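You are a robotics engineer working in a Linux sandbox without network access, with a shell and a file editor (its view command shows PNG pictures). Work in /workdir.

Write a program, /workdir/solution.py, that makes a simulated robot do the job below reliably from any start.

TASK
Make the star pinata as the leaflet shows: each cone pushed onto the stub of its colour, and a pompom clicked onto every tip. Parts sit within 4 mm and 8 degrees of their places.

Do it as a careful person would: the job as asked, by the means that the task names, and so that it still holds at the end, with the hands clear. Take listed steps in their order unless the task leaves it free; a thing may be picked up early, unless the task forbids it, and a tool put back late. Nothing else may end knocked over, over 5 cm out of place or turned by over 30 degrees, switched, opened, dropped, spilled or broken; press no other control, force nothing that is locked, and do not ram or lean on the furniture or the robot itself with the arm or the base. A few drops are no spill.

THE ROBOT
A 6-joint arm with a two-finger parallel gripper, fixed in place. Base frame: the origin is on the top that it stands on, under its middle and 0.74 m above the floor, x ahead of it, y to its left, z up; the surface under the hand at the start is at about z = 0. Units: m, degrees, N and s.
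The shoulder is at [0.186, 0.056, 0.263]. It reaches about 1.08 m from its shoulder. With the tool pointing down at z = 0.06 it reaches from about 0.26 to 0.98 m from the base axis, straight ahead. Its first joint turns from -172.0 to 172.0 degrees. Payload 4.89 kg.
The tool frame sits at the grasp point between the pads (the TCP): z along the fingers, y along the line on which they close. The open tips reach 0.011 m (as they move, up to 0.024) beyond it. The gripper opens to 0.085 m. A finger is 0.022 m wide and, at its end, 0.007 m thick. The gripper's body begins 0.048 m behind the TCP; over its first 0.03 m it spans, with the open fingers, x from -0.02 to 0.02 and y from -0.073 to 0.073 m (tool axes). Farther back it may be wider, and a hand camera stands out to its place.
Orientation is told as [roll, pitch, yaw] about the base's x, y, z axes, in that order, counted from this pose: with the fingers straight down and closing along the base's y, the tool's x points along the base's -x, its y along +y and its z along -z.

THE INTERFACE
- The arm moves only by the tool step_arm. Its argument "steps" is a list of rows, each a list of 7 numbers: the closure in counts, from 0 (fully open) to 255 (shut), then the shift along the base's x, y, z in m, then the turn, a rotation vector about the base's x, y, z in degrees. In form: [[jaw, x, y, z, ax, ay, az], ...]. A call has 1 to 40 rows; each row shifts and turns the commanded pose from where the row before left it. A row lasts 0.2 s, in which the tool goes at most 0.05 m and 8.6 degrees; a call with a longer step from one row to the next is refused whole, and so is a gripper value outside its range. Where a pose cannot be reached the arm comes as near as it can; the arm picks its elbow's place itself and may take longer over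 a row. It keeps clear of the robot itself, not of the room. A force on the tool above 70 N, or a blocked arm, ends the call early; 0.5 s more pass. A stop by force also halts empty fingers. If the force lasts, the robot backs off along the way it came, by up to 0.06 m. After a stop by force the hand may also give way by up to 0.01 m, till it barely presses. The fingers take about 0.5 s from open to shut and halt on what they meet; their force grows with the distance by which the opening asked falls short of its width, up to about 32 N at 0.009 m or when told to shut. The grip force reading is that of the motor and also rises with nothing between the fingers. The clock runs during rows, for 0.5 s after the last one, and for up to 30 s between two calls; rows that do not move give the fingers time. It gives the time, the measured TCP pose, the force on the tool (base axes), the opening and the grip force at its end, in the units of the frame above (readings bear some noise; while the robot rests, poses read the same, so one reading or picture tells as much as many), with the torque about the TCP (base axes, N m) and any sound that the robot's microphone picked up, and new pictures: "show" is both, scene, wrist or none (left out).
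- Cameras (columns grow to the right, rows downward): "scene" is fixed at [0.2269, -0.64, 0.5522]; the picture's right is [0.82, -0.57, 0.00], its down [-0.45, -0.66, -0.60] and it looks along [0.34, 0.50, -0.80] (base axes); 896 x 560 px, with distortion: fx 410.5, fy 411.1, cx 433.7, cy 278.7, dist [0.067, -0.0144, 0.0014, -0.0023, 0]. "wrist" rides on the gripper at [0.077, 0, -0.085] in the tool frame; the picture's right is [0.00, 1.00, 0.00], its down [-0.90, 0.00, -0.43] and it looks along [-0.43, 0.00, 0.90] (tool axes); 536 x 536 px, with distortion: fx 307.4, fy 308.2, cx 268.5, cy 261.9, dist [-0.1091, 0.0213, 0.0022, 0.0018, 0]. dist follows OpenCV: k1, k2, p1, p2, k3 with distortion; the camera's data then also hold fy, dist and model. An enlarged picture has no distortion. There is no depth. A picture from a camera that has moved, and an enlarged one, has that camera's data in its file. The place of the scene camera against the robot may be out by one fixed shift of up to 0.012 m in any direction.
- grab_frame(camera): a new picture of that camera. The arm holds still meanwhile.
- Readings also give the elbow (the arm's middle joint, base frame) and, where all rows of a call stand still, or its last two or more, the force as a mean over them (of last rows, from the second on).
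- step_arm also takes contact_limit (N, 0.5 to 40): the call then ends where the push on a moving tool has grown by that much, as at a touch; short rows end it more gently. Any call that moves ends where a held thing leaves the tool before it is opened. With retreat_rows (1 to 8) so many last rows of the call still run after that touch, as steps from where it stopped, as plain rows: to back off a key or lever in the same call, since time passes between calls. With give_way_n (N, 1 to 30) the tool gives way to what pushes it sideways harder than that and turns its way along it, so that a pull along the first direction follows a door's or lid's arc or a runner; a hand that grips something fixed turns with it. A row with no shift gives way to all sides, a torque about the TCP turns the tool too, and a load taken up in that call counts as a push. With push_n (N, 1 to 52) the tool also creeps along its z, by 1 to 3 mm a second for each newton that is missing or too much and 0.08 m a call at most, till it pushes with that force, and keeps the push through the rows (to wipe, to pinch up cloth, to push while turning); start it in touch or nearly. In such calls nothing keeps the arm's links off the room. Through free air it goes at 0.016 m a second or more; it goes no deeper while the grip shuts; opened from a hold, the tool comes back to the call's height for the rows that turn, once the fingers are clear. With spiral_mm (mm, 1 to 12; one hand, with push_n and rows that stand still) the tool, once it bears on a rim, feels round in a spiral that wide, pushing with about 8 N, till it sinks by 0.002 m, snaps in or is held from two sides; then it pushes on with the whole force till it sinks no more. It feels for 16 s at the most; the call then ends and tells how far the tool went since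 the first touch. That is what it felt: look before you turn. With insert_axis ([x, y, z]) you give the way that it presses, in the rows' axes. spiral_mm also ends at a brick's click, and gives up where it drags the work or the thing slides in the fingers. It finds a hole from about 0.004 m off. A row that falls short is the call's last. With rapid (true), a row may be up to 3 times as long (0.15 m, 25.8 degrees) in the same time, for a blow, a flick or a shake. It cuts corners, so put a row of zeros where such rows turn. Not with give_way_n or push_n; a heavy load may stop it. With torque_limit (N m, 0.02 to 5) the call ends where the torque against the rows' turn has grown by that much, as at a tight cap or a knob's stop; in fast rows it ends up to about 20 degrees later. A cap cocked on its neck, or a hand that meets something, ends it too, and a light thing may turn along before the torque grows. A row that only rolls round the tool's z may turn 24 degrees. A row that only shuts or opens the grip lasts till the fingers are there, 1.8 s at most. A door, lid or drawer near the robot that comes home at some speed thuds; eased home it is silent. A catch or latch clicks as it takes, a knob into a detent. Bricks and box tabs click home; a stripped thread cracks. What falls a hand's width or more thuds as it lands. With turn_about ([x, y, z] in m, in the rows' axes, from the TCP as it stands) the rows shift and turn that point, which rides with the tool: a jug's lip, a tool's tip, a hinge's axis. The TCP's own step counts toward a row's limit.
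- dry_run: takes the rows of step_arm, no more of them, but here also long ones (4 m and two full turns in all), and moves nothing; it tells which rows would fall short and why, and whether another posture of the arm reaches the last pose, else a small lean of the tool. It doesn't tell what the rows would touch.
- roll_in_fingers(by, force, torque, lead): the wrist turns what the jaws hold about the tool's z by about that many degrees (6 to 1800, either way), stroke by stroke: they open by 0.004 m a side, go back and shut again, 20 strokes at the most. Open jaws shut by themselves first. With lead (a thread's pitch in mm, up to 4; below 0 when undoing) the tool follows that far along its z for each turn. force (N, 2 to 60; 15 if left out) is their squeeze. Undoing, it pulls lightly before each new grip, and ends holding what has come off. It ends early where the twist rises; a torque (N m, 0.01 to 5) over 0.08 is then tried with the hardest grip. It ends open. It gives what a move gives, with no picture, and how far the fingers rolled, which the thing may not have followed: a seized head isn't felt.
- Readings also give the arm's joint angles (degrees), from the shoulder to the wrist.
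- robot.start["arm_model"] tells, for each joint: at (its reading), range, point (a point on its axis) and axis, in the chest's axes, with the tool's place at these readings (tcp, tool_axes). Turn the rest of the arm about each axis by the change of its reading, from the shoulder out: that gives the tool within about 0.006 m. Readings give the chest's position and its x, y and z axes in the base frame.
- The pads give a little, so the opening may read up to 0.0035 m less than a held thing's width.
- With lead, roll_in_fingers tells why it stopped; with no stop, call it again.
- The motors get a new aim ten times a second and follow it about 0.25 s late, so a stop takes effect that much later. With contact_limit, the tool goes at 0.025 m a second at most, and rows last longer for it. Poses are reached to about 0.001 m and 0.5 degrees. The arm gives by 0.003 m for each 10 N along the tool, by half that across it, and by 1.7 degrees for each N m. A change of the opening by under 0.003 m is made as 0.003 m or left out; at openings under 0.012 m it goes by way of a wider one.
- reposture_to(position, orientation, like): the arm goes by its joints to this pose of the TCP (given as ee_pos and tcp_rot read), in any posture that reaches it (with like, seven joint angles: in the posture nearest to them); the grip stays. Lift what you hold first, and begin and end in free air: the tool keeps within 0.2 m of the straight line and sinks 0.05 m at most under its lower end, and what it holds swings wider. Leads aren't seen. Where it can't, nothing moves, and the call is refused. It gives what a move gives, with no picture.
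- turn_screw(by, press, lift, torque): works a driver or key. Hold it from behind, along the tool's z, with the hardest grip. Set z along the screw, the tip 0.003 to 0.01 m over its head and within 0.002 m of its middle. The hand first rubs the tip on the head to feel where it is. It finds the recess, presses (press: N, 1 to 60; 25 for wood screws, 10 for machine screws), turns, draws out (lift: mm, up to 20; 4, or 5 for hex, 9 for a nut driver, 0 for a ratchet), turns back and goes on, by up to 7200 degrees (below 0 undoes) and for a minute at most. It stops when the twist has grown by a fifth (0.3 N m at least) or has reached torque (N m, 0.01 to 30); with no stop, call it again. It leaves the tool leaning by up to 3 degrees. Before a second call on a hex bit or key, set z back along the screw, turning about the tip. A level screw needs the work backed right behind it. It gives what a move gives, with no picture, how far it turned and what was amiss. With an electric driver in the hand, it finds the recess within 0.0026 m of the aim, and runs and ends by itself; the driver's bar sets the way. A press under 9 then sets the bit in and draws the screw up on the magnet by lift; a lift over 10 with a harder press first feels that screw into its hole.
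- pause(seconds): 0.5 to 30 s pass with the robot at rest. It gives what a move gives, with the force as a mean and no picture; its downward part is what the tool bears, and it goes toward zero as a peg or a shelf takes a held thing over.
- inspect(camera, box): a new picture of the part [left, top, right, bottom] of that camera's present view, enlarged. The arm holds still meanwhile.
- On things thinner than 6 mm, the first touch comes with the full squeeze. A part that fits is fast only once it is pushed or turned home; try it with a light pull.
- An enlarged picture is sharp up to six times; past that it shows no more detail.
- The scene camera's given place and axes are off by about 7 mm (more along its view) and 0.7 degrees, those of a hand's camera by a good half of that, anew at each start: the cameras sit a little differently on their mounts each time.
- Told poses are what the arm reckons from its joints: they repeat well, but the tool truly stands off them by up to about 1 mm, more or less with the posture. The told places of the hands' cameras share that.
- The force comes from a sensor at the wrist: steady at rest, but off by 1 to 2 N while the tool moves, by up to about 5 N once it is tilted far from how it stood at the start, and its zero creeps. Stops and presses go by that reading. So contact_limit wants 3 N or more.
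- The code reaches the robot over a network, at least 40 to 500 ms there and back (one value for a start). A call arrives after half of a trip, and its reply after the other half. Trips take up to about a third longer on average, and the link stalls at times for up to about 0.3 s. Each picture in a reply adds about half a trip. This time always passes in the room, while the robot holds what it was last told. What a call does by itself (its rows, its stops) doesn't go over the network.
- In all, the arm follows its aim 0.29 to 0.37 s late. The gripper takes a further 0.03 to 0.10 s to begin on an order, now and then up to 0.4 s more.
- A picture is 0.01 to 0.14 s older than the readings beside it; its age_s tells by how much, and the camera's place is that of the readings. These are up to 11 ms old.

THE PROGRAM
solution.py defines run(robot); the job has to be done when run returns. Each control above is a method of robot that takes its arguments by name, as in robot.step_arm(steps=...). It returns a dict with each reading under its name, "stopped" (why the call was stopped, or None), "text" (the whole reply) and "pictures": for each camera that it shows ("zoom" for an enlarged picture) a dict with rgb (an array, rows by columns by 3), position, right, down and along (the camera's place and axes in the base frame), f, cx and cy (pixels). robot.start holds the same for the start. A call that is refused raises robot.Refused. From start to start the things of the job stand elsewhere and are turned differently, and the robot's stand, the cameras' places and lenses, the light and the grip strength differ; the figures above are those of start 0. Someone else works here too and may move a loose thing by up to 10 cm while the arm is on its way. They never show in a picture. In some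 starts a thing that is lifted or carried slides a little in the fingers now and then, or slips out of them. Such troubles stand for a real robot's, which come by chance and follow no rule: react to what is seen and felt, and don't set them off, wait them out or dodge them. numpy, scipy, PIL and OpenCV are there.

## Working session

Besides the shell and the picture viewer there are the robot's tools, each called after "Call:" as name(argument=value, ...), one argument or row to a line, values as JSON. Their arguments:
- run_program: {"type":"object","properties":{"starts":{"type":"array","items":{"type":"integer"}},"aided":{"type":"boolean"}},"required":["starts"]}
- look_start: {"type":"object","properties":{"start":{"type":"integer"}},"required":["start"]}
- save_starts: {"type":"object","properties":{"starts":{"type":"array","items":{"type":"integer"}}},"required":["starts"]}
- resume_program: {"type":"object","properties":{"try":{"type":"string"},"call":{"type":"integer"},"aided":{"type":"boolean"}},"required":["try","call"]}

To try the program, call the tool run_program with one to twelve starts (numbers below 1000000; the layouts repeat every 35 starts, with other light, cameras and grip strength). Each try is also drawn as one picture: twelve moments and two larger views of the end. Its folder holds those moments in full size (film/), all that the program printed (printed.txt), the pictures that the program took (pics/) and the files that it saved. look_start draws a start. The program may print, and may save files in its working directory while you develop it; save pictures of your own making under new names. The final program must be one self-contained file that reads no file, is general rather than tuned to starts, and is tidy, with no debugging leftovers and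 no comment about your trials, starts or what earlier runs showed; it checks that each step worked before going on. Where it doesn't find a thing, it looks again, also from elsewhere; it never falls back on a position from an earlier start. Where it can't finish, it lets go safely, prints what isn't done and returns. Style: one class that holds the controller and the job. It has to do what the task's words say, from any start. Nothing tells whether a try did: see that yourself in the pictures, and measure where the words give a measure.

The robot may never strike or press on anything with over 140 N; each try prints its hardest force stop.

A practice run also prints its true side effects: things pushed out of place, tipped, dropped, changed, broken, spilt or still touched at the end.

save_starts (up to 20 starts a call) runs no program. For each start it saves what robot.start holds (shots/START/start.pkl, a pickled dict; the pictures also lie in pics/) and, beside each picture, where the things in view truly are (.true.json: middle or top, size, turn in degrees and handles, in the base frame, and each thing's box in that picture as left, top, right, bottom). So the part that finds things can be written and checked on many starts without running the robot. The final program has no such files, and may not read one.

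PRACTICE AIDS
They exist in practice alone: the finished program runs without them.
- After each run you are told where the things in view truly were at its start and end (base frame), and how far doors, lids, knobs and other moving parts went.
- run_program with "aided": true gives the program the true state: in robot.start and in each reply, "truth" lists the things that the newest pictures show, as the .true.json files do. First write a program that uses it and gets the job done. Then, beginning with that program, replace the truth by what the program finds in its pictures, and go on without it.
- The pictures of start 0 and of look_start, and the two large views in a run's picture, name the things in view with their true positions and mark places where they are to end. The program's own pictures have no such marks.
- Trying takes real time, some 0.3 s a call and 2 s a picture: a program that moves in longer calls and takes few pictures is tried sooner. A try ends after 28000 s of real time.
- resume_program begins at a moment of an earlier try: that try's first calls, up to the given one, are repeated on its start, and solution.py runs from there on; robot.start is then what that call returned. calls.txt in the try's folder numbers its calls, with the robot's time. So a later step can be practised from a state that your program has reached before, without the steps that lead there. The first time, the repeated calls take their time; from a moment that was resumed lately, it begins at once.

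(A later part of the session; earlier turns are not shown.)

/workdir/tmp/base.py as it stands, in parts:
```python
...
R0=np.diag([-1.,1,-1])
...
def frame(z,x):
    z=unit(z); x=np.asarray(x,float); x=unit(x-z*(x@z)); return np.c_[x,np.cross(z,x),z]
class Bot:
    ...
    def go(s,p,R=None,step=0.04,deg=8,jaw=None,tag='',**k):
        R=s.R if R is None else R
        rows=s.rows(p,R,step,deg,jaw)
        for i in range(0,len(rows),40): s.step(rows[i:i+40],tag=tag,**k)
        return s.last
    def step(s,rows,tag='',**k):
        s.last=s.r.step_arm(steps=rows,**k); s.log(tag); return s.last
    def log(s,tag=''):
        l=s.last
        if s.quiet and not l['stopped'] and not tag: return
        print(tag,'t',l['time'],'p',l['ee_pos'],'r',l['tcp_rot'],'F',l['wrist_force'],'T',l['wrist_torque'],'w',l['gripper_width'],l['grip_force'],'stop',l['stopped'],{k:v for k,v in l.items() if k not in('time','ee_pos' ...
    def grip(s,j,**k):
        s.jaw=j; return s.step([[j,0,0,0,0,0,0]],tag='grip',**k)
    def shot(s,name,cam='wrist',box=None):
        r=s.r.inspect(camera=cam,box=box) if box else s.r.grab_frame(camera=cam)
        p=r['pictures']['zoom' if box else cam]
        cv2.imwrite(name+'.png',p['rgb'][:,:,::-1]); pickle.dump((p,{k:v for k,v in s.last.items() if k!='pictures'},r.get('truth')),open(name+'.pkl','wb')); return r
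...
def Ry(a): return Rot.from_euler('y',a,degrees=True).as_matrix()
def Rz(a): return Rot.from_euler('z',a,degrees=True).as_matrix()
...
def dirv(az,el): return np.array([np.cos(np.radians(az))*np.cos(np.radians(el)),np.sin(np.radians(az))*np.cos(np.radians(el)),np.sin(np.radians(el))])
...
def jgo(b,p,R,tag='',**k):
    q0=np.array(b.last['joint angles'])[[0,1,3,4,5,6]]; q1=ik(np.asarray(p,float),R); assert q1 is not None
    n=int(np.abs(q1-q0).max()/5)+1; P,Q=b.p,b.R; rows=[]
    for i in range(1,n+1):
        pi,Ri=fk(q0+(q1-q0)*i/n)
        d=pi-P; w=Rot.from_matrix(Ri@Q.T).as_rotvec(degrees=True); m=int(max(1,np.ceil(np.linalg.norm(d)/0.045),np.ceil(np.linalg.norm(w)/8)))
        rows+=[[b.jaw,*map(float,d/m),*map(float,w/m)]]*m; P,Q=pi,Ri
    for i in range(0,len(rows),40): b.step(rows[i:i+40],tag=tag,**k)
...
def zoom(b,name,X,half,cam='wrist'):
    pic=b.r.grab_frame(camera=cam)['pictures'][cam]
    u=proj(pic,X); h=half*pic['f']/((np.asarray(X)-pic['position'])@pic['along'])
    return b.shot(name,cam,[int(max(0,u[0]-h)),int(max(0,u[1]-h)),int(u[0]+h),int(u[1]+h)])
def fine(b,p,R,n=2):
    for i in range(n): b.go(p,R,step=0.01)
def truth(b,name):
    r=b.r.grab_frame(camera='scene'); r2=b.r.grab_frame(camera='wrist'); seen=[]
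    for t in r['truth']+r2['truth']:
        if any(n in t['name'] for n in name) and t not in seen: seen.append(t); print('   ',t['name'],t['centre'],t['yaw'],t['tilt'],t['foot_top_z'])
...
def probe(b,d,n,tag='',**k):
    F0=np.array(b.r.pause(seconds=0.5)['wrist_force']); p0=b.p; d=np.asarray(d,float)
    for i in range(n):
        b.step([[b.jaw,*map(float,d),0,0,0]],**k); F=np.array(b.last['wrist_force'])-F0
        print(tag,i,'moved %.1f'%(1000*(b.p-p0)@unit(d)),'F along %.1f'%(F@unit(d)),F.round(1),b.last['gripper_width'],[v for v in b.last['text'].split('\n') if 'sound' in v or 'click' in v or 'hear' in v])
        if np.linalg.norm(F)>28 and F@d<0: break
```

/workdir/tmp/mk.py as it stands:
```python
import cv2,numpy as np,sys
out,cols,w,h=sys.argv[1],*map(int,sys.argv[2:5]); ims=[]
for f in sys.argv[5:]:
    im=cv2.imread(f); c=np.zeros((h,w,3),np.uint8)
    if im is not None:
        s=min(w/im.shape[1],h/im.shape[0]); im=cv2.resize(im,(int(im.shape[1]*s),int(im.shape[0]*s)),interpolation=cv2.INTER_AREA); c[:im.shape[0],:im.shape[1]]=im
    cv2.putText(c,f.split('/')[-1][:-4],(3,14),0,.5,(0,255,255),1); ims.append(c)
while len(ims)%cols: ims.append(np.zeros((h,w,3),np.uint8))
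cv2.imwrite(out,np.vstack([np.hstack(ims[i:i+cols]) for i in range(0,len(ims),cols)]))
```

View /workdir/tmp/a.png

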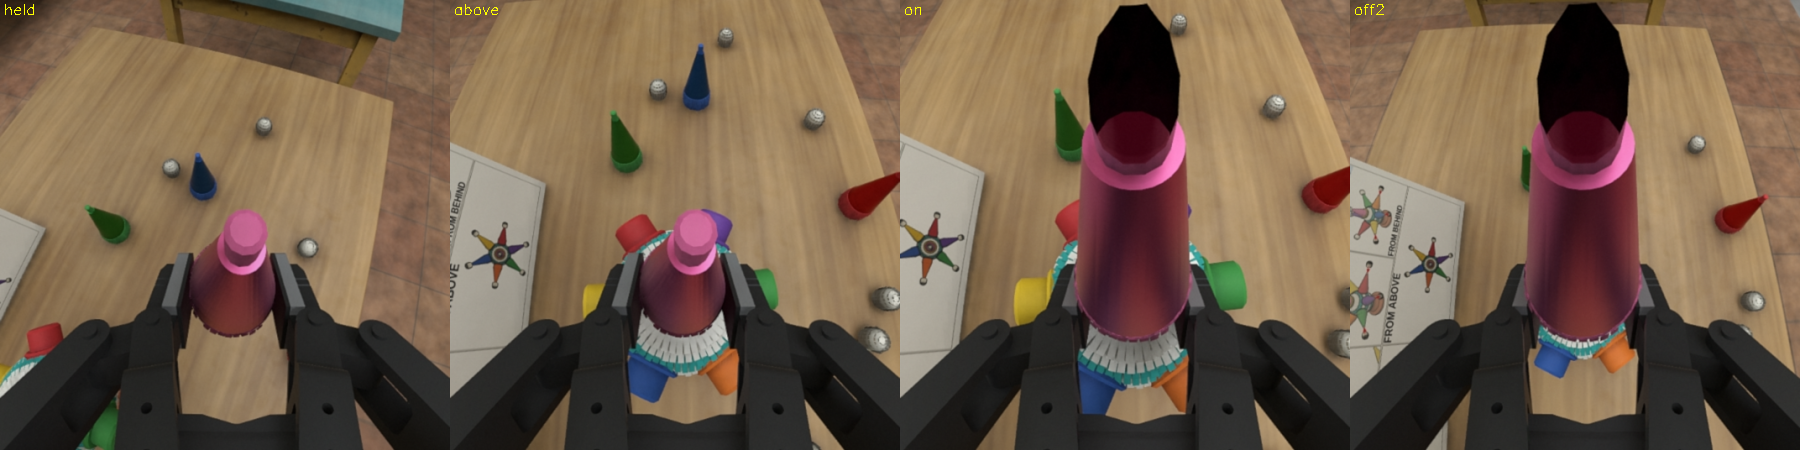

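View /workdir/tmp/b.png

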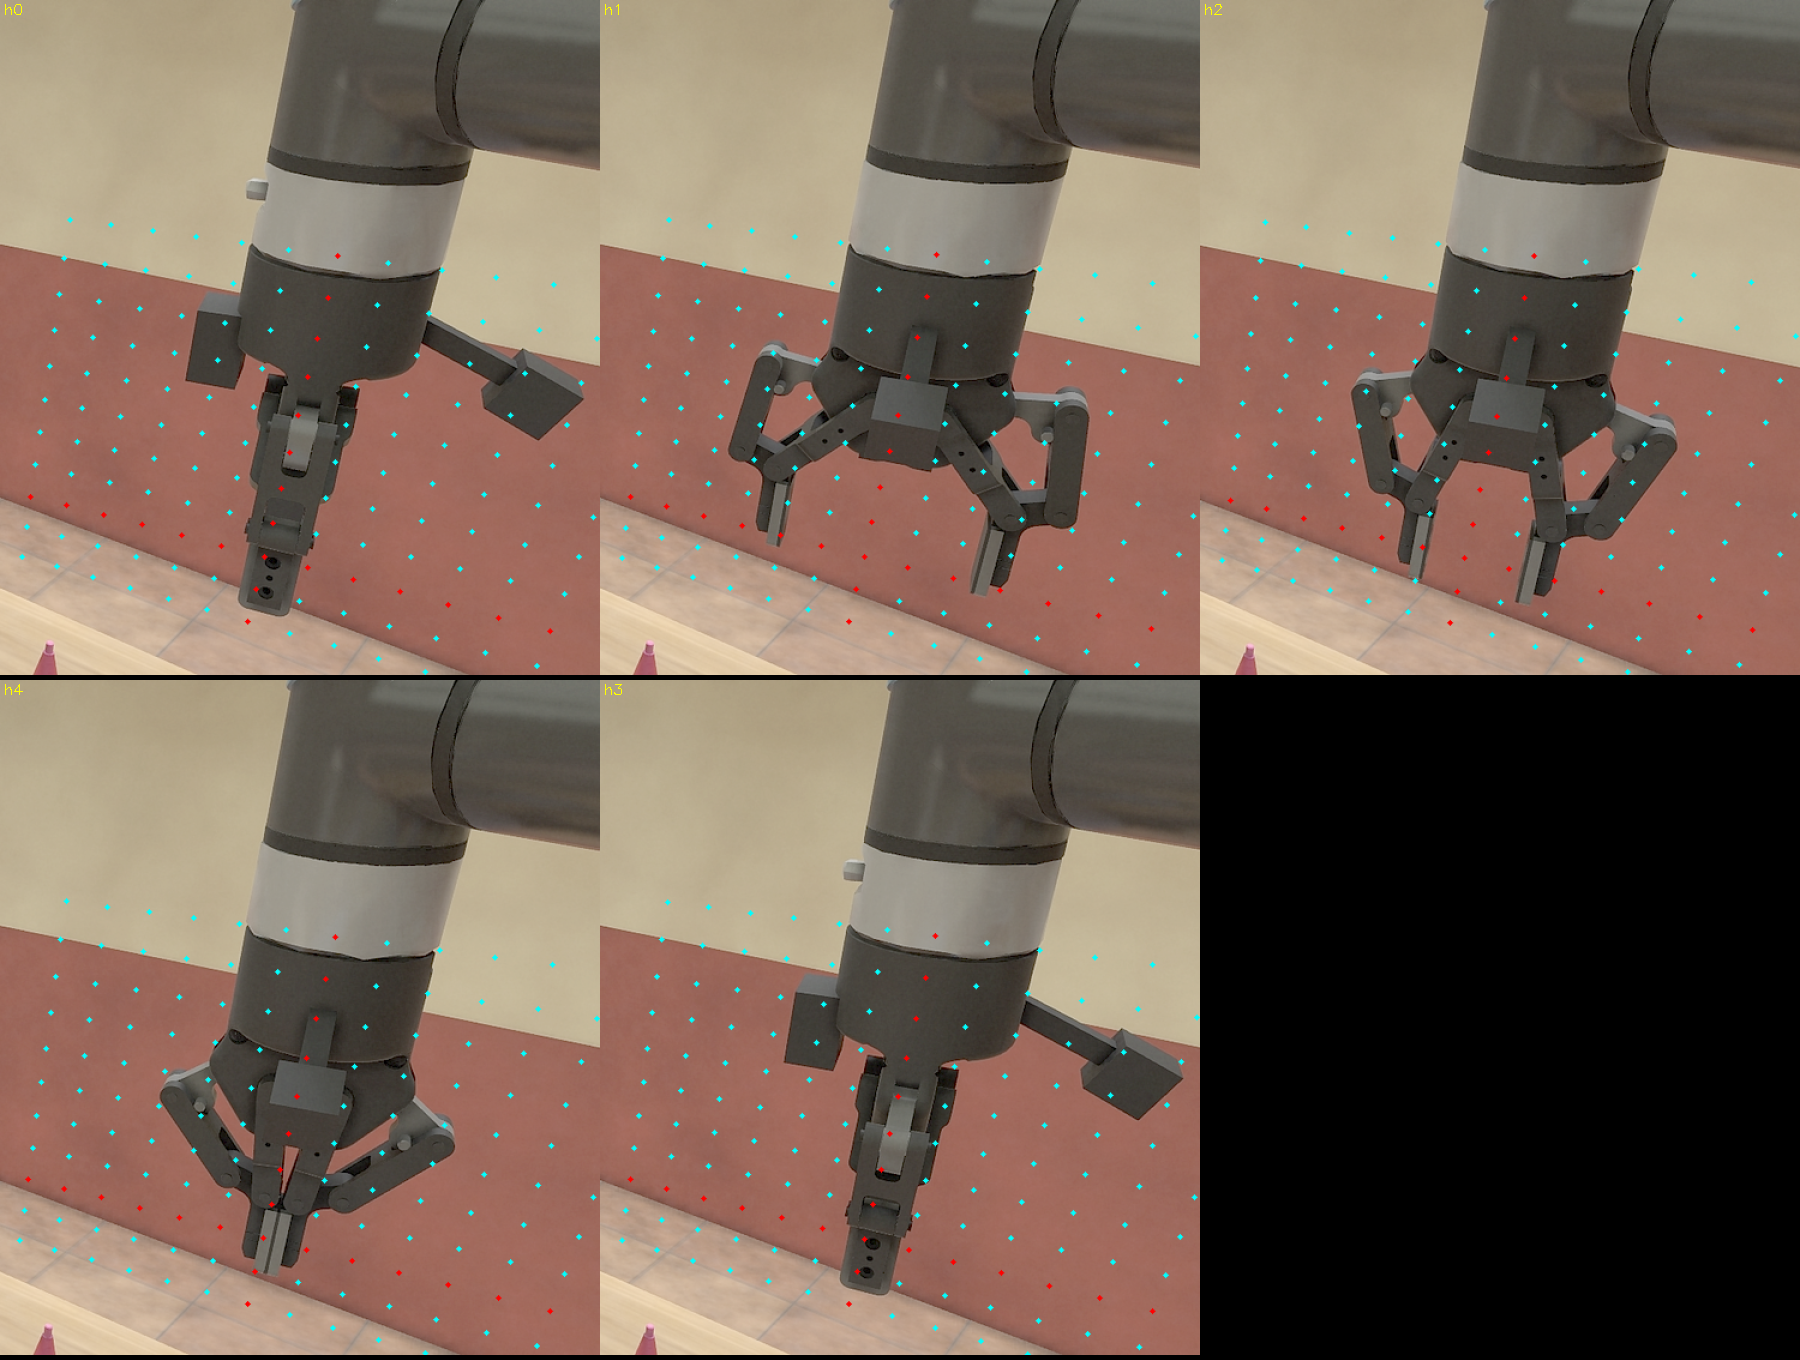

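```bash
cd /workdir
cat tmp/base.py > solution.py; cat >> solution.py <<'E'
def grab(b,X,psi,al,zc,j):
    R=Rz(psi+180)@Ry(al)@R0
    p=np.array([X[0],X[1],zc])-0.011*R[:,2]
    b.jaw=40; jgo(b,p-0.06*R[:,2]+[0,0,0.2],R); b.go(p-0.06*R[:,2],R); b.go(p,R,step=0.02); fine(b,p,R)
    for k in j: b.grip(k)
    return p,R
def leave(b,R):
    b.grip(40); b.go(b.p-0.06*R[:,2]); b.go(b.p+[0,0,0.2])
def run(robot):
    b=Bot(robot)
    C=np.array([0.566,-0.288,0.098])
    jgo(b,[0.45,-0.45,0.3],R0)
    print('red: hard grip, lift, back')
    p,R=grab(b,[0.694,-0.531],-10,50,0.014,[125,130,134,138,142,146,150,160,255]); b.go(p+[0,0,0.05]); print(robot.pause(seconds=10)['text'][-100:]); b.go(p); leave(b,R)
    print('yellow: hard grip, press on table')
    p,R=grab(b,[0.253,-0.547],-100,50,0.016,[255]); probe(b,[0,0,-0.002],5,'press'); b.step([[b.jaw,0,0,0.008,0,0,0]]); leave(b,R)
    print('purple: soft grip, side load')
    p,R=grab(b,[0.161,-0.471],-120,50,0.016,[125,138]); b.go(p+[0,0,0.2]); b.go(p); leave(b,R)
    print('rosette')
    R=Rz(-60)@R0; p=np.array([0.36,-0.282,0.0195]); b.jaw=0; jgo(b,p+[0,0,0.25],R); b.go(p,R); fine(b,p,R); b.grip(255); o=b.R.T@([0.36,-0.282,0]-b.p); b.go(p+[0,0,0.25])
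    p=C+[0,0,0.088]-R@o; jgo(b,p+[0,0,0.05],R); fine(b,p,R,3); b.shot('ros'); probe(b,[0,0,-0.003],13,'ros'); b.step([[b.jaw,0,0,0.004,0,0,0]]); b.grip(0); b.go(b.p+[0,0,0.1]); truth(b,['ball','ros'])
    print('pink')
    p,R=grab(b,[0.721,-0.413],20,50,0.014,[125,140]); o=b.R.T@([0.721,-0.413,0]-b.p); b.go(p+[0,0,0.25])
    p=C+[0,0,0.088]-R@o
    jgo(b,p+[0,0,0.05],R); fine(b,p,R,3); b.log('above'); print(p)
    probe(b,[0,0,-0.0015],14,'top',)
    b.shot('on'); truth(b,['ball','pink'])
    b.step([[b.jaw,0,0,0.004,0,0,0]]); leave(b,R); truth(b,['ball','pink']); zoom(b,'end',C+[0,0,0.08],0.1,'scene')
E
```

```text
(no output)
```

Call:
run_program(
  starts=[28],
  aided=true,
)

```text
start 28: the program ran to its end; ended at 210 s after 119 calls; force stops 0; side effects: pn yellow broken; picture: runs/008_start28/film.png
truly, at the start (base frame, m): pinata ball middle [0.566, -0.288, 0.092], turned 36.0 degrees; red cone middle [0.694, -0.531, 0.05], turned -107.0 degrees; yellow cone middle [0.253, -0.547, 0.05], turned 76.0 degrees; blue cone middle [0.876, -0.314, 0.05], turned -111.0 degrees; orange cone middle [0.21, -0.32, 0.05], turned -106.0 degrees; green cone middle [0.761, -0.213, 0.05], turned 64.0 degrees; purple cone middle [0.161, -0.471, 0.05], turned -92.0 degrees; pink cone middle [0.721, -0.413, 0.05], turned -169.0 degrees; gold rosette middle [0.36, -0.282, 0.005], turned -103.0 degrees; white pompom middle [0.409, -0.424, 0.013], turned 113.0 degrees; white pompom middle [0.278, -0.341, 0.013], turned -144.0 degrees; white pompom middle [0.567, -0.542, 0.013], turned 108.0 degrees; white pompom middle [0.521, -0.515, 0.013], turned -74.0 degrees; white pompom middle [0.834, -0.497, 0.013], turned 74.0 degrees; white pompom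 middle [1.022, -0.371, 0.013], turned -111.0 degrees; white pompom middle [0.887, -0.252, 0.013], turned 49.0 degrees
truly, at the end (base frame, m): pinata ball middle [0.566, -0.288, 0.092], turned 36.0 degrees; red cone middle [0.695, -0.531, 0.05], turned -108.0 degrees; yellow cone middle [0.253, -0.548, 0.05], turned 75.0 degrees; blue cone middle [0.876, -0.314, 0.05], turned -111.0 degrees; orange cone middle [0.21, -0.32, 0.05], turned -105.0 degrees; green cone middle [0.761, -0.213, 0.05], turned 64.0 degrees; purple cone middle [0.161, -0.471, 0.05], turned -92.0 degrees; pink cone middle [0.566, -0.288, 0.213], turned -171.0 degrees; gold rosette middle [0.567, -0.288, 0.159], turned -104.0 degrees; white pompom middle [0.409, -0.424, 0.013], turned 113.0 degrees; white pompom middle [0.278, -0.341, 0.013], turned -144.0 degrees; white pompom middle [0.567, -0.542, 0.013], turned 108.0 degrees; white pompom middle [0.521, -0.515, 0.013], turned -74.0 degrees; white pompom middle [0.834, -0.497, 0.013], turned 74.0 degrees; white pompom middle [1.022, -0.371, 0.013], turned -111.0 degrees; white pompom middle [0.887, -0.252, 0.013], turned 49.0 degrees
ros 4 moved 14.6 F along -2.0 [-3.2 -0.8  2. ] 0.0531 []
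ros 5 moved 17.5 F along -2.6 [-3.  -0.9  2.6] 0.0531 []
ros 6 moved 20.3 F along -2.2 [-3.2 -0.9  2.2] 0.0531 []
ros 7 moved 23.2 F along -1.9 [-3.5 -1.3  1.9] 0.0531 []
ros 8 moved 26.7 F along -2.9 [-3.4 -0.5  2.9] 0.0531 []
ros 9 moved 29.7 F along -2.3 [-3.3 -0.6  2.3] 0.0531 []
ros 10 moved 31.4 F along -4.8 [-2.8  0.6  4.8] 0.0531 []
ros 11 moved 31.5 F along -10.8 [-5.2  1.4 10.8] 0.0531 []
ros 12 moved 32.7 F along -14.9 [-5.3  2.8 14.9] 0.0531 []
grip t 153.9 p [0.566, -0.2881, 0.1736] r [0.2, 0.3, -59.9] F [0.3, 0.9, 0.3] T [-0.15, 0.05, 0.0] w 0.0853 0.0 stop None {'mean force': [-0.13, 0.65, 0.24]}
    pinata ball [0.566, -0.288, 0.092] 36.0 0 [0.0, 0.183]
    gold rosette [0.567, -0.288, 0.159] -104.0 0 [0.154, 0.163]
pink
grip t 169.0 p [0.7134, -0.4159, 0.0225] r [-0.2, 49.7, -160.1] F [-2.3, 3.0, 3.8] T [-0.22, -0.09, -0.28] w 0.0433 0.2 stop None {'mean force': [-2.51, 2.64, 3.35]}
grip t 171.1 p [0.7134, -0.4162, 0.0227] r [-0.2, 50.0, -160.4] F [-1.3, 2.7, 4.4] T [-0.18, -0.01, -0.25] w 0.0399 3.3 stop None {'mean force': [-1.77, 2.81, 4.66]}
above t 180.7 p [0.5588, -0.2916, 0.2086] r [0.3, 49.7, -160.0] F [-1.2, 2.3, 0.6] T [-0.28, -0.02, -0.27] w 0.0399 3.9 stop None {}
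[ 0.5583965  -0.29118482  0.20870096]
top 0 moved 1.3 F along 0.2 [ 0.1  0.  -0.2] 0.0399 []
top 1 moved 3.2 F along 0.1 [-0.3 -0.1 -0.1] 0.0399 []
top 2 moved 4.2 F along -0.5 [-0.3 -0.1  0.5] 0.0399 []
top 3 moved 6.1 F along -0.2 [-0.2  0.4  0.2] 0.0399 []
top 4 moved 7.2 F along -0.5 [0.1 0.1 0.5] 0.0399 []
top 5 moved 9.0 F along -0.4 [0.1 0.1 0.4] 0.0399 []
top 6 moved 10.0 F along -0.4 [-0.5 -0.3  0.4] 0.0399 []
top 7 moved 12.4 F along -0.3 [-0.2 -0.3  0.3] 0.0403 []
top 8 moved 13.3 F along 0.0 [ 0.1 -0.2  0. ] 0.0403 []
top 9 moved 15.0 F along -0.3 [-0.2 -0.5  0.3] 0.0403 []
top 10 moved 16.6 F along -0.2 [ 0.  -0.7  0.2] 0.0403 []
top 11 moved 17.7 F along -0.6 [ 0.3 -0.3  0.6] 0.0403 []
top 12 moved 19.9 F along -0.5 [ 0.  -0.2  0.5] 0.0403 []
top 13 moved 20.8 F along -0.3 [ 0.1 -0.1  0.3] 0.0403 []
    pinata ball [0.566, -0.288, 0.092] 36.0 0 [0.0, 0.183]
    pink cone [0.564, -0.289, 0.215] -170.0 3 [0.164, 0.265]
grip t 204.0 p [0.5589, -0.2914, 0.1917] r [0.2, 49.7, -160.0] F [-1.4, 2.3, -0.1] T [-0.25, -0.13, -0.28] w 0.072 0.0 stop None {'mean force': [-1.28, 2.46, -0.14]}
    pinata ball [0.566, -0.288, 0.092] 36.0 0 [0.0, 0.183]
    pink cone [0.566, -0.288, 0.213] -171.0 0 [0.163, 0.262]
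```

```bash
cd /workdir/runs/008_start28; cut -c1-200 printed.txt | sed 's/ T \[[^]]*\]//; s/stop None//' | head -50
```

```text
red: hard grip, lift, back
grip t 20.8 p [0.6857, -0.5294, 0.0222] r [-0.1, 50.1, 169.8] F [-1.9, 2.5, 2.8] w 0.0433 0.9  {'mean force': [-1.73, 2.36, 2.3]}
grip t 22.0 p [0.6857, -0.5294, 0.0222] r [-0.1, 50.1, 169.7] F [-1.6, 2.7, 2.7] w 0.0433 0.6  {'mean force': [-1.8, 2.59, 2.93]}
grip t 24.0 p [0.6861, -0.53, 0.0224] r [-0.2, 50.2, 169.7] F [-0.9, 2.1, 4.3] w 0.0403 0.9  {'mean force': [-1.42, 2.39, 3.77]}
grip t 26.1 p [0.686, -0.5296, 0.0225] r [-0.2, 50.2, 169.8] F [-1.5, 2.0, 0.8] w 0.0397 0.2 stop stopped in row 1: the held thing left the tool; the commanded pose is now the 
grip t 27.4 p [0.6859, -0.5295, 0.0226] r [-0.2, 50.2, 169.8] F [-1.3, 2.2, 0.4] w 0.0393 5.9  {'mean force': [-1.2, 2.19, 0.63]}
grip t 28.6 p [0.6859, -0.5296, 0.0226] r [-0.2, 50.2, 169.8] F [-1.2, 1.9, 0.3] w 0.0393 7.0  {'mean force': [-1.25, 2.1, 0.33]}
grip t 29.9 p [0.6859, -0.5296, 0.0226] r [-0.2, 50.2, 169.8] F [-1.5, 2.0, 0.1] w 0.0389 12.0  {'mean force': [-1.32, 2.04, 0.24]}
grip t 32.0 p [0.6858, -0.5296, 0.0227] r [-0.2, 50.2, 169.8] F [-1.1, 2.1, 0.1] w 0.038 16.5  {'mean force': [-1.31, 1.98, 0.26]}
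grip t 33.9 p [0.6857, -0.5296, 0.0228] r [-0.2, 50.2, 169.8] F [-1.3, 2.0, 0.4] w 0.0372 24.1  {'mean force': [-1.34, 2.05, 0.2]}
chest position: [0.0001, 0.0, 0.263]
chest axes: [[1.0, 0.0, 0.0], [0.0, 1.0, 0.0], [0.0, 0.0, 1.0]]
grip t 49.1 p [0.686, -0.5297, 0.0212] r [-0.2, 50.3, 169.8] F [-1.1, 1.4, 0.9] w 0.072 0.0  {'mean force': [-1.13, 2.21, 1.41]}
yellow: hard grip, press on table
grip t 75.4 p [0.2545, -0.5381, 0.0229] r [0.6, 50.2, 80.5] F [0.5, 0.4, 0.6] w 0.0367 22.9  {'mean force': [0.16, 0.62, 0.53], 'heard': 'crack'}
press 0 moved 0.0 F along -5.0 [-0.4 -0.1  5. ] 0.0367 []
press 1 moved 0.1 F along -9.4 [-1.   0.4  9.4] 0.0367 []
press 2 moved 0.2 F along -15.1 [-1.2  0.8 15.1] 0.0367 []
press 3 moved 0.3 F along -20.0 [-1.7  1.1 20. ] 0.0367 []
press 4 moved 0.6 F along -23.6 [-1.7  1.6 23.6] 0.0367 []
grip t 86.1 p [0.2546, -0.538, 0.0224] r [0.5, 50.7, 80.3] F [0.1, 0.8, -0.1] w 0.0716 0.1  {'mean force': [0.21, 0.54, 0.12]}
purple: soft grip, side load
grip t 99.1 p [0.1879, -0.4246, 0.0797] r [-0.3, 50.0, 59.9] F [0.5, 0.5, -0.1] w 0.0437 0.0  {'mean force': [0.41, 0.58, -0.02]}
grip t 100.5 p [0.1879, -0.4245, 0.0797] r [-0.3, 50.0, 59.9] F [0.4, 0.3, 0.2] w 0.0389 0.2  {'mean force': [0.39, 0.57, 0.03]}
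grip t 105.6 p [0.1654, -0.464, 0.0707] r [-0.3, 49.9, 59.9] F [0.1, 0.5, -0.1] w 0.0716 0.1  {'mean force': [0.26, 0.41, -0.08]}
rosette
grip t 123.2 p [0.36, -0.2815, 0.0203] r [0.0, 0.0, -59.9] F [-0.5, 1.4, 3.8] w 0.0536 26.6  {'mean force': [-0.46, 1.13, 3.19]}
ros 0 moved 3.4 F along -0.8 [-0.3 -0.6  0.8] 0.0536 []
ros 1 moved 4.1 F along -4.6 [-1.3  0.   4.6] 0.0536 []
ros 2 moved 5.0 F along -8.7 [-2.2  0.2  8.7] 0.0536 []
ros 3 moved 5.4 F along -15.7 [-2.5 -0.3 15.7] 0.0531 []
ros 4 moved 14.6 F along -2.0 [-3.2 -0.8  2. ] 0.0531 []
ros 5 moved 17.5 F along -2.6 [-3.  -0.9  2.6] 0.0531 []
ros 6 moved 20.3 F along -2.2 [-3.2 -0.9  2.2] 0.0531 []
ros 7 moved 23.2 F along -1.9 [-3.5 -1.3  1.9] 0.0531 []
ros 8 moved 26.7 F along -2.9 [-3.4 -0.5  2.9] 0.0531 []
ros 9 moved 29.7 F along -2.3 [-3.3 -0.6  2.3] 0.0531 []
ros 10 moved 31.4 F along -4.8 [-2.8  0.6  4.8] 0.0531 []
ros 11 moved 31.5 F along -10.8 [-5.2  1.4 10.8] 0.0531 []
ros 12 moved 32.7 F along -14.9 [-5.3  2.8 14.9] 0.0531 []
grip t 153.9 p [0.566, -0.2881, 0.1736] r [0.2, 0.3, -59.9] F [0.3, 0.9, 0.3] w 0.0853 0.0  {'mean force': [-0.13, 0.65, 0.24]}
    pinata ball [0.566, -0.288, 0.092] 36.0 0 [0.0, 0.183]
    gold rosette [0.567, -0.288, 0.159] -104.0 0 [0.154, 0.163]
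pink
grip t 169.0 p [0.7134, -0.4159, 0.0225] r [-0.2, 49.7, -160.1] F [-2.3, 3.0, 3.8] w 0.0433 0.2  {'mean force': [-2.51, 2.64, 3.35]}
grip t 171.1 p [0.7134, -0.4162, 0.0227] r [-0.2, 50.0, -160.4] F [-1.3, 2.7, 4.4] w 0.0399 3.3  {'mean force': [-1.77, 2.81, 4.66]}
above t 180.7 p [0.5588, -0.2916, 0.2086] r [0.3, 49.7, -160.0] F [-1.2, 2.3, 0.6] w 0.0399 3.9  {}
[ 0.5583965  -0.29118482  0.20870096]
top 0 moved 1.3 F along 0.2 [ 0.1  0.  -0.2] 0.0399 []
top 1 moved 3.2 F along 0.1 [-0.3 -0.1 -0.1] 0.0399 []
```

```bash
cd /workdir
tail -3 runs/008_start28/calls.txt | cut -c1-200; cat tmp/base.py > solution.py; cat >> solution.py <<'E'
def grab(b,X,psi,al,zc,j,op=40):
    R=Rz(psi+180)@Ry(al)@R0
    p=np.array([X[0],X[1],zc])-0.011*R[:,2]
    b.jaw=op; jgo(b,p-0.06*R[:,2]+[0,0,0.2 if zc<0.1 else 0.05],R); b.go(p-0.06*R[:,2],R); b.go(p,R,step=0.02); fine(b,p,R)
    for k in j: b.grip(k)
    return p,R
def leave(b,R,op=40):
    b.grip(op); b.go(b.p-0.06*R[:,2]); b.go(b.p+[0,0,0.12])
def run(robot):
    robot.start.update(robot.step_arm(steps=[[40,0,0,0,0,0,0]]))
    b=Bot(robot); b.jaw=40
    C=np.array([0.566,-0.288,0.098])
    print('pompom on top')
    X=[0.409,-0.424,0]
    p,R=grab(b,X,-20,45,0.018,[200],op=130); o=b.R.T@(X-b.p); b.go(p+[0,0,0.3]); b.shot('pheld')
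    p=np.array([0.566,-0.288,0.265])-R@o
    jgo(b,p+[0,0,0.03],R); fine(b,p,R,3); b.log('above'); print(p); b.shot('pabove')
    probe(b,[0,0,-0.0012],17,'pom')
    truth(b,['ball','pink','pom']);  b.shot('pon')
    probe(b,[0,0,0.0015],14,'pull')
    truth(b,['ball','pink']); b.shot('poff')
    probe(b,[0,0,-0.003],5,'pom')
    leave(b,R,130)
    print('side')
    X=[0.21,-0.32,0]
    p,R=grab(b,X,-60,55,0.018,[146]); o=b.R.T@(X-b.p); at=b.R.T@[0,0,1.]; b.go(p+[0,0,0.25])
    a=dirv(216,12); R=frame(a,[0,0,1])@frame(at,[0,0,-1]).T
    p=C+a*0.080-R@o
    jgo(b,p+a*0.03+[0,0,0.15],R); b.go(p+a*0.03,R); fine(b,p,R,3); b.log('before'); print(p); b.shot('sbefore')
    probe(b,-a*0.0015,22,'side'); truth(b,['ball','orange']); b.shot('son')
    b.grip(100); b.go(b.p-0.08*R[:,2]);  truth(b,['ball','orange']); b.shot('soff')
E
```

```text
117 208.5 s grab_frame
118 209.0 s grab_frame
119 209.6 s inspect
```

Call:
resume_program(
  try="008_start28",
  call=119,
  aided=true,
)

```text
start 28: the program crashed; ended at 290 s after 62 calls; force stops 0; side effects: pn yellow broken; picture: runs/009_start28/film.png
truly, at the start (base frame, m): pinata ball middle [0.566, -0.288, 0.092], turned 36.0 degrees; red cone middle [0.694, -0.531, 0.05], turned -107.0 degrees; yellow cone middle [0.253, -0.547, 0.05], turned 76.0 degrees; blue cone middle [0.876, -0.314, 0.05], turned -111.0 degrees; orange cone middle [0.21, -0.32, 0.05], turned -106.0 degrees; green cone middle [0.761, -0.213, 0.05], turned 64.0 degrees; purple cone middle [0.161, -0.471, 0.05], turned -92.0 degrees; pink cone middle [0.721, -0.413, 0.05], turned -169.0 degrees; gold rosette middle [0.36, -0.282, 0.005], turned -103.0 degrees; white pompom middle [0.409, -0.424, 0.013], turned 113.0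 degrees; white pompom middle [0.278, -0.341, 0.013], turned -144.0 degrees; white pompom middle [0.567, -0.542, 0.013], turned 108.0 degrees; white pompom middle [0.521, -0.515, 0.013], turned -74.0 degrees; white pompom middle [0.834, -0.497, 0.013], turned 74.0 degrees; white pompom middle [1.022, -0.371, 0.013], turned -111.0 degrees; white pompom middle [0.887, -0.252, 0.013], turned 49.0 degrees
truly, at the end (base frame, m): pinata ball middle [0.566, -0.288, 0.092], turned 36.0 degrees; red cone middle [0.695, -0.531, 0.05], turned -108.0 degrees; yellow cone middle [0.253, -0.548, 0.05], turned 75.0 degrees; blue cone middle [0.876, -0.314, 0.05], turned -111.0 degrees; orange cone middle [0.21, -0.32, 0.05], turned -105.0 degrees; green cone middle [0.761, -0.213, 0.05], turned 64.0 degrees; purple cone middle [0.161, -0.471, 0.05], turned -92.0 degrees; pink cone middle [0.566, -0.288, 0.213], turned -171.0 degrees; gold rosette middle [0.566, -0.288, 0.159], turned -105.0 degrees; white pompom middle [0.566, -0.288, 0.264], turned 112.0 degrees; white pompom middle [0.278, -0.341, 0.013], turned -144.0 degrees; white pompom middle [0.567, -0.542, 0.013], turned 108.0 degrees; white pompom middle [0.521, -0.515, 0.013], turned -74.0 degrees; white pompom middle [0.834, -0.497, 0.013], turned 74.0 degrees; white pompom middle [1.022, -0.371, 0.013], turned -111.0 degrees; white pompom middle [0.887, -0.252, 0.013], turned 49.0 degrees
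0.497, 0.013] 74.0 0 [0.0, 0.026]
    white pompom [1.022, -0.371, 0.013] -111.0 0 [0.0, 0.026]
    white pompom [0.887, -0.252, 0.013] 49.0 0 [0.0, 0.026]
pull 0 moved -0.5 F along -3.2 [ 0.9 -1.3 -3.2] 0.0239 []
pull 1 moved -0.4 F along -7.5 [ 0.6 -0.3 -7.5] 0.0239 []
pull 2 moved -0.3 F along -10.1 [  0.5  -1.4 -10.1] 0.0239 []
pull 3 moved -0.3 F along -13.3 [  0.9  -0.6 -13.3] 0.0239 []
pull 4 moved 0.6 F along -14.5 [  0.5  -0.7 -14.5] 0.0239 []
pull 5 moved 2.4 F along -14.2 [ -0.1  -0.4 -14.2] 0.0239 []
pull 6 moved 4.2 F along -14.2 [  0.1  -0.2 -14.2] 0.0239 []
pull 7 moved 5.6 F along -14.6 [  0.1   0.2 -14.6] 0.0239 []
pull 8 moved 6.6 F along -14.5 [ -0.5   0.  -14.5] 0.0239 []
pull 9 moved 8.7 F along -14.7 [ -0.2  -0.4 -14.7] 0.0239 []
pull 10 moved 9.8 F along -15.0 [  0.3  -0.1 -15. ] 0.0239 []
pull 11 moved 11.6 F along -15.0 [  0.    0.4 -15. ] 0.0239 []
pull 12 moved 13.0 F along -15.2 [  0.2  -1.2 -15.2] 0.0239 []
pull 13 moved 14.5 F along -14.6 [  0.1  -0.6 -14.6] 0.0239 []
    pinata ball [0.566, -0.288, 0.092] 36.0 0 [0.0, 0.183]
    pink cone [0.566, -0.287, 0.227] -171.0 0 [0.178, 0.277]
pom 0 moved 3.0 F along -0.8 [-0.3  0.1  0.8] 0.0239 []
pom 1 moved 5.9 F along -0.9 [0.  0.5 0.9] 0.0239 []
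pom 2 moved 9.0 F along -0.7 [-0.1  0.6  0.7] 0.0239 []
pom 3 moved 12.4 F along -0.7 [-0.2  0.8  0.7] 0.0239 []
pom 4 moved 14.6 F along -1.5 [-0.1  0.4  1.5] 0.0239 []
grip t 286.6 p [0.5583, -0.2854, 0.2768] r [-0.2, 45.0, 159.7] F [-0.6, 2.0, 0.5] T [-0.23, -0.01, -0.17] w 0.042 0.1 stop None {'mean force': [-0.5, 2.08, 0.92]}
side
Traceback (most recent call last):
  File "solution.py", line 121, in run
    p,R=grab(b,X,-60,55,0.018,[146]); o=b.R.T@(X-b.p); at=b.R.T@[0,0,1.]; b.go(p+[0,0,0.25])
        ~~~~^^^^^^^^^^^^^^^^^^^^^^^^
  File "solution.py", line 99, in grab
    b.jaw=op; jgo(b,p-0.06*R[:,2]+[0,0,0.2 if zc<0.1 else 0.05],R); b.go(p-0.06*R[:,2],R); b.go(p,R,step=0.02); fine(b,p,R)
              ~~~^^^^^^^^^^^^^^^^^^^^^^^^^^^^^^^^^^^^^^^^^^^^^^^^^
  File "solution.py", line 59, in jgo
    q0=np.array(b.last['joint angles'])[[0,1,3,4,5,6]]; q1=ik(np.asarray(p,float),R); assert q1 is not None
                                                                                             ^^^^^^^^^^^^^^
AssertionError
```

```bash
cd /workdir/runs/009*; cut -c1-200 printed.txt | sed 's/ T \[[^]]*\]//; s/stop None//' | grep -v "white pompom.*0.013\]" | head -52;  python3 /workdir/tmp/mk.py /workdir/tmp/a.png 4 450 450 pheld.png pabove.png pon.png poff.png sbefore.png son.png soff.png
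```

```text
pompom on top
grip t 222.7 p [0.4013, -0.4214, 0.026] r [0.6, 44.8, 160.9] F [-0.6, 1.8, 0.3] w 0.0239 15.9  {'mean force': [-0.8, 1.94, 0.31]}
above t 232.5 p [0.558, -0.285, 0.2908] r [-0.2, 45.0, 159.6] F [-0.8, 2.3, 0.7] w 0.0239 15.5  {}
[ 0.55817128 -0.28548672  0.29097007]
pom 0 moved 1.1 F along 0.0 [ 0.4 -0.4  0. ] 0.0239 []
pom 1 moved 2.2 F along 0.3 [ 0.2 -0.4 -0.3] 0.0239 []
pom 2 moved 3.1 F along -0.1 [0.4 0.2 0.1] 0.0239 []
pom 3 moved 4.3 F along -0.1 [ 0.5 -0.7  0.1] 0.0239 []
pom 4 moved 5.2 F along 0.0 [ 0.3 -0.4  0. ] 0.0239 []
pom 5 moved 7.0 F along -0.1 [ 0.6 -0.2  0.1] 0.0239 []
pom 6 moved 8.4 F along 0.1 [ 0.5 -0.4 -0.1] 0.0239 []
pom 7 moved 9.1 F along 0.2 [-0.2 -0.5 -0.2] 0.0239 []
pom 8 moved 10.5 F along 0.1 [-0.1 -0.1 -0.1] 0.0239 []
pom 9 moved 11.3 F along -0.3 [-0.1  0.   0.3] 0.0239 []
pom 10 moved 12.0 F along -2.6 [0.1 0.  2.6] 0.0239 []
pom 11 moved 12.1 F along -4.6 [ 0.4 -0.2  4.6] 0.0239 []
pom 12 moved 12.2 F along -6.7 [ 0.2 -0.7  6.7] 0.0239 []
pom 13 moved 12.3 F along -9.0 [ 0.1 -0.1  9. ] 0.0239 []
pom 14 moved 12.4 F along -10.7 [ 0.4 -0.6 10.7] 0.0239 []
pom 15 moved 13.4 F along -11.3 [ 0.7  0.  11.3] 0.0239 ['heard: snap']
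pom 16 moved 13.8 F along -14.0 [ 0.7 -0.5 14. ] 0.0239 []
    pinata ball [0.566, -0.288, 0.092] 36.0 0 [0.0, 0.183]
    pink cone [0.565, -0.288, 0.212] -171.0 0 [0.163, 0.262]
    white pompom [0.565, -0.288, 0.264] 112.0 0 [0.251, 0.277]
pull 0 moved -0.5 F along -3.2 [ 0.9 -1.3 -3.2] 0.0239 []
pull 1 moved -0.4 F along -7.5 [ 0.6 -0.3 -7.5] 0.0239 []
pull 2 moved -0.3 F along -10.1 [  0.5  -1.4 -10.1] 0.0239 []
pull 3 moved -0.3 F along -13.3 [  0.9  -0.6 -13.3] 0.0239 []
pull 4 moved 0.6 F along -14.5 [  0.5  -0.7 -14.5] 0.0239 []
pull 5 moved 2.4 F along -14.2 [ -0.1  -0.4 -14.2] 0.0239 []
pull 6 moved 4.2 F along -14.2 [  0.1  -0.2 -14.2] 0.0239 []
pull 7 moved 5.6 F along -14.6 [  0.1   0.2 -14.6] 0.0239 []
pull 8 moved 6.6 F along -14.5 [ -0.5   0.  -14.5] 0.0239 []
pull 9 moved 8.7 F along -14.7 [ -0.2  -0.4 -14.7] 0.0239 []
pull 10 moved 9.8 F along -15.0 [  0.3  -0.1 -15. ] 0.0239 []
pull 11 moved 11.6 F along -15.0 [  0.    0.4 -15. ] 0.0239 []
pull 12 moved 13.0 F along -15.2 [  0.2  -1.2 -15.2] 0.0239 []
pull 13 moved 14.5 F along -14.6 [  0.1  -0.6 -14.6] 0.0239 []
    pinata ball [0.566, -0.288, 0.092] 36.0 0 [0.0, 0.183]
    pink cone [0.566, -0.287, 0.227] -171.0 0 [0.178, 0.277]
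pom 0 moved 3.0 F along -0.8 [-0.3  0.1  0.8] 0.0239 []
pom 1 moved 5.9 F along -0.9 [0.  0.5 0.9] 0.0239 []
pom 2 moved 9.0 F along -0.7 [-0.1  0.6  0.7] 0.0239 []
pom 3 moved 12.4 F along -0.7 [-0.2  0.8  0.7] 0.0239 []
pom 4 moved 14.6 F along -1.5 [-0.1  0.4  1.5] 0.0239 []
grip t 286.6 p [0.5583, -0.2854, 0.2768] r [-0.2, 45.0, 159.7] F [-0.6, 2.0, 0.5] w 0.042 0.1  {'mean force': [-0.5, 2.08, 0.92]}
side
Traceback (most recent call last):
[ WARN:0@0.035] global loadsave.cpp:275 findDecoder imread_('son.png'): can't open/read file: check file path/integrity
[ WARN:0@0.035] global loadsave.cpp:275 findDecoder imread_('soff.png'): can't open/read file: check file path/integrity
```

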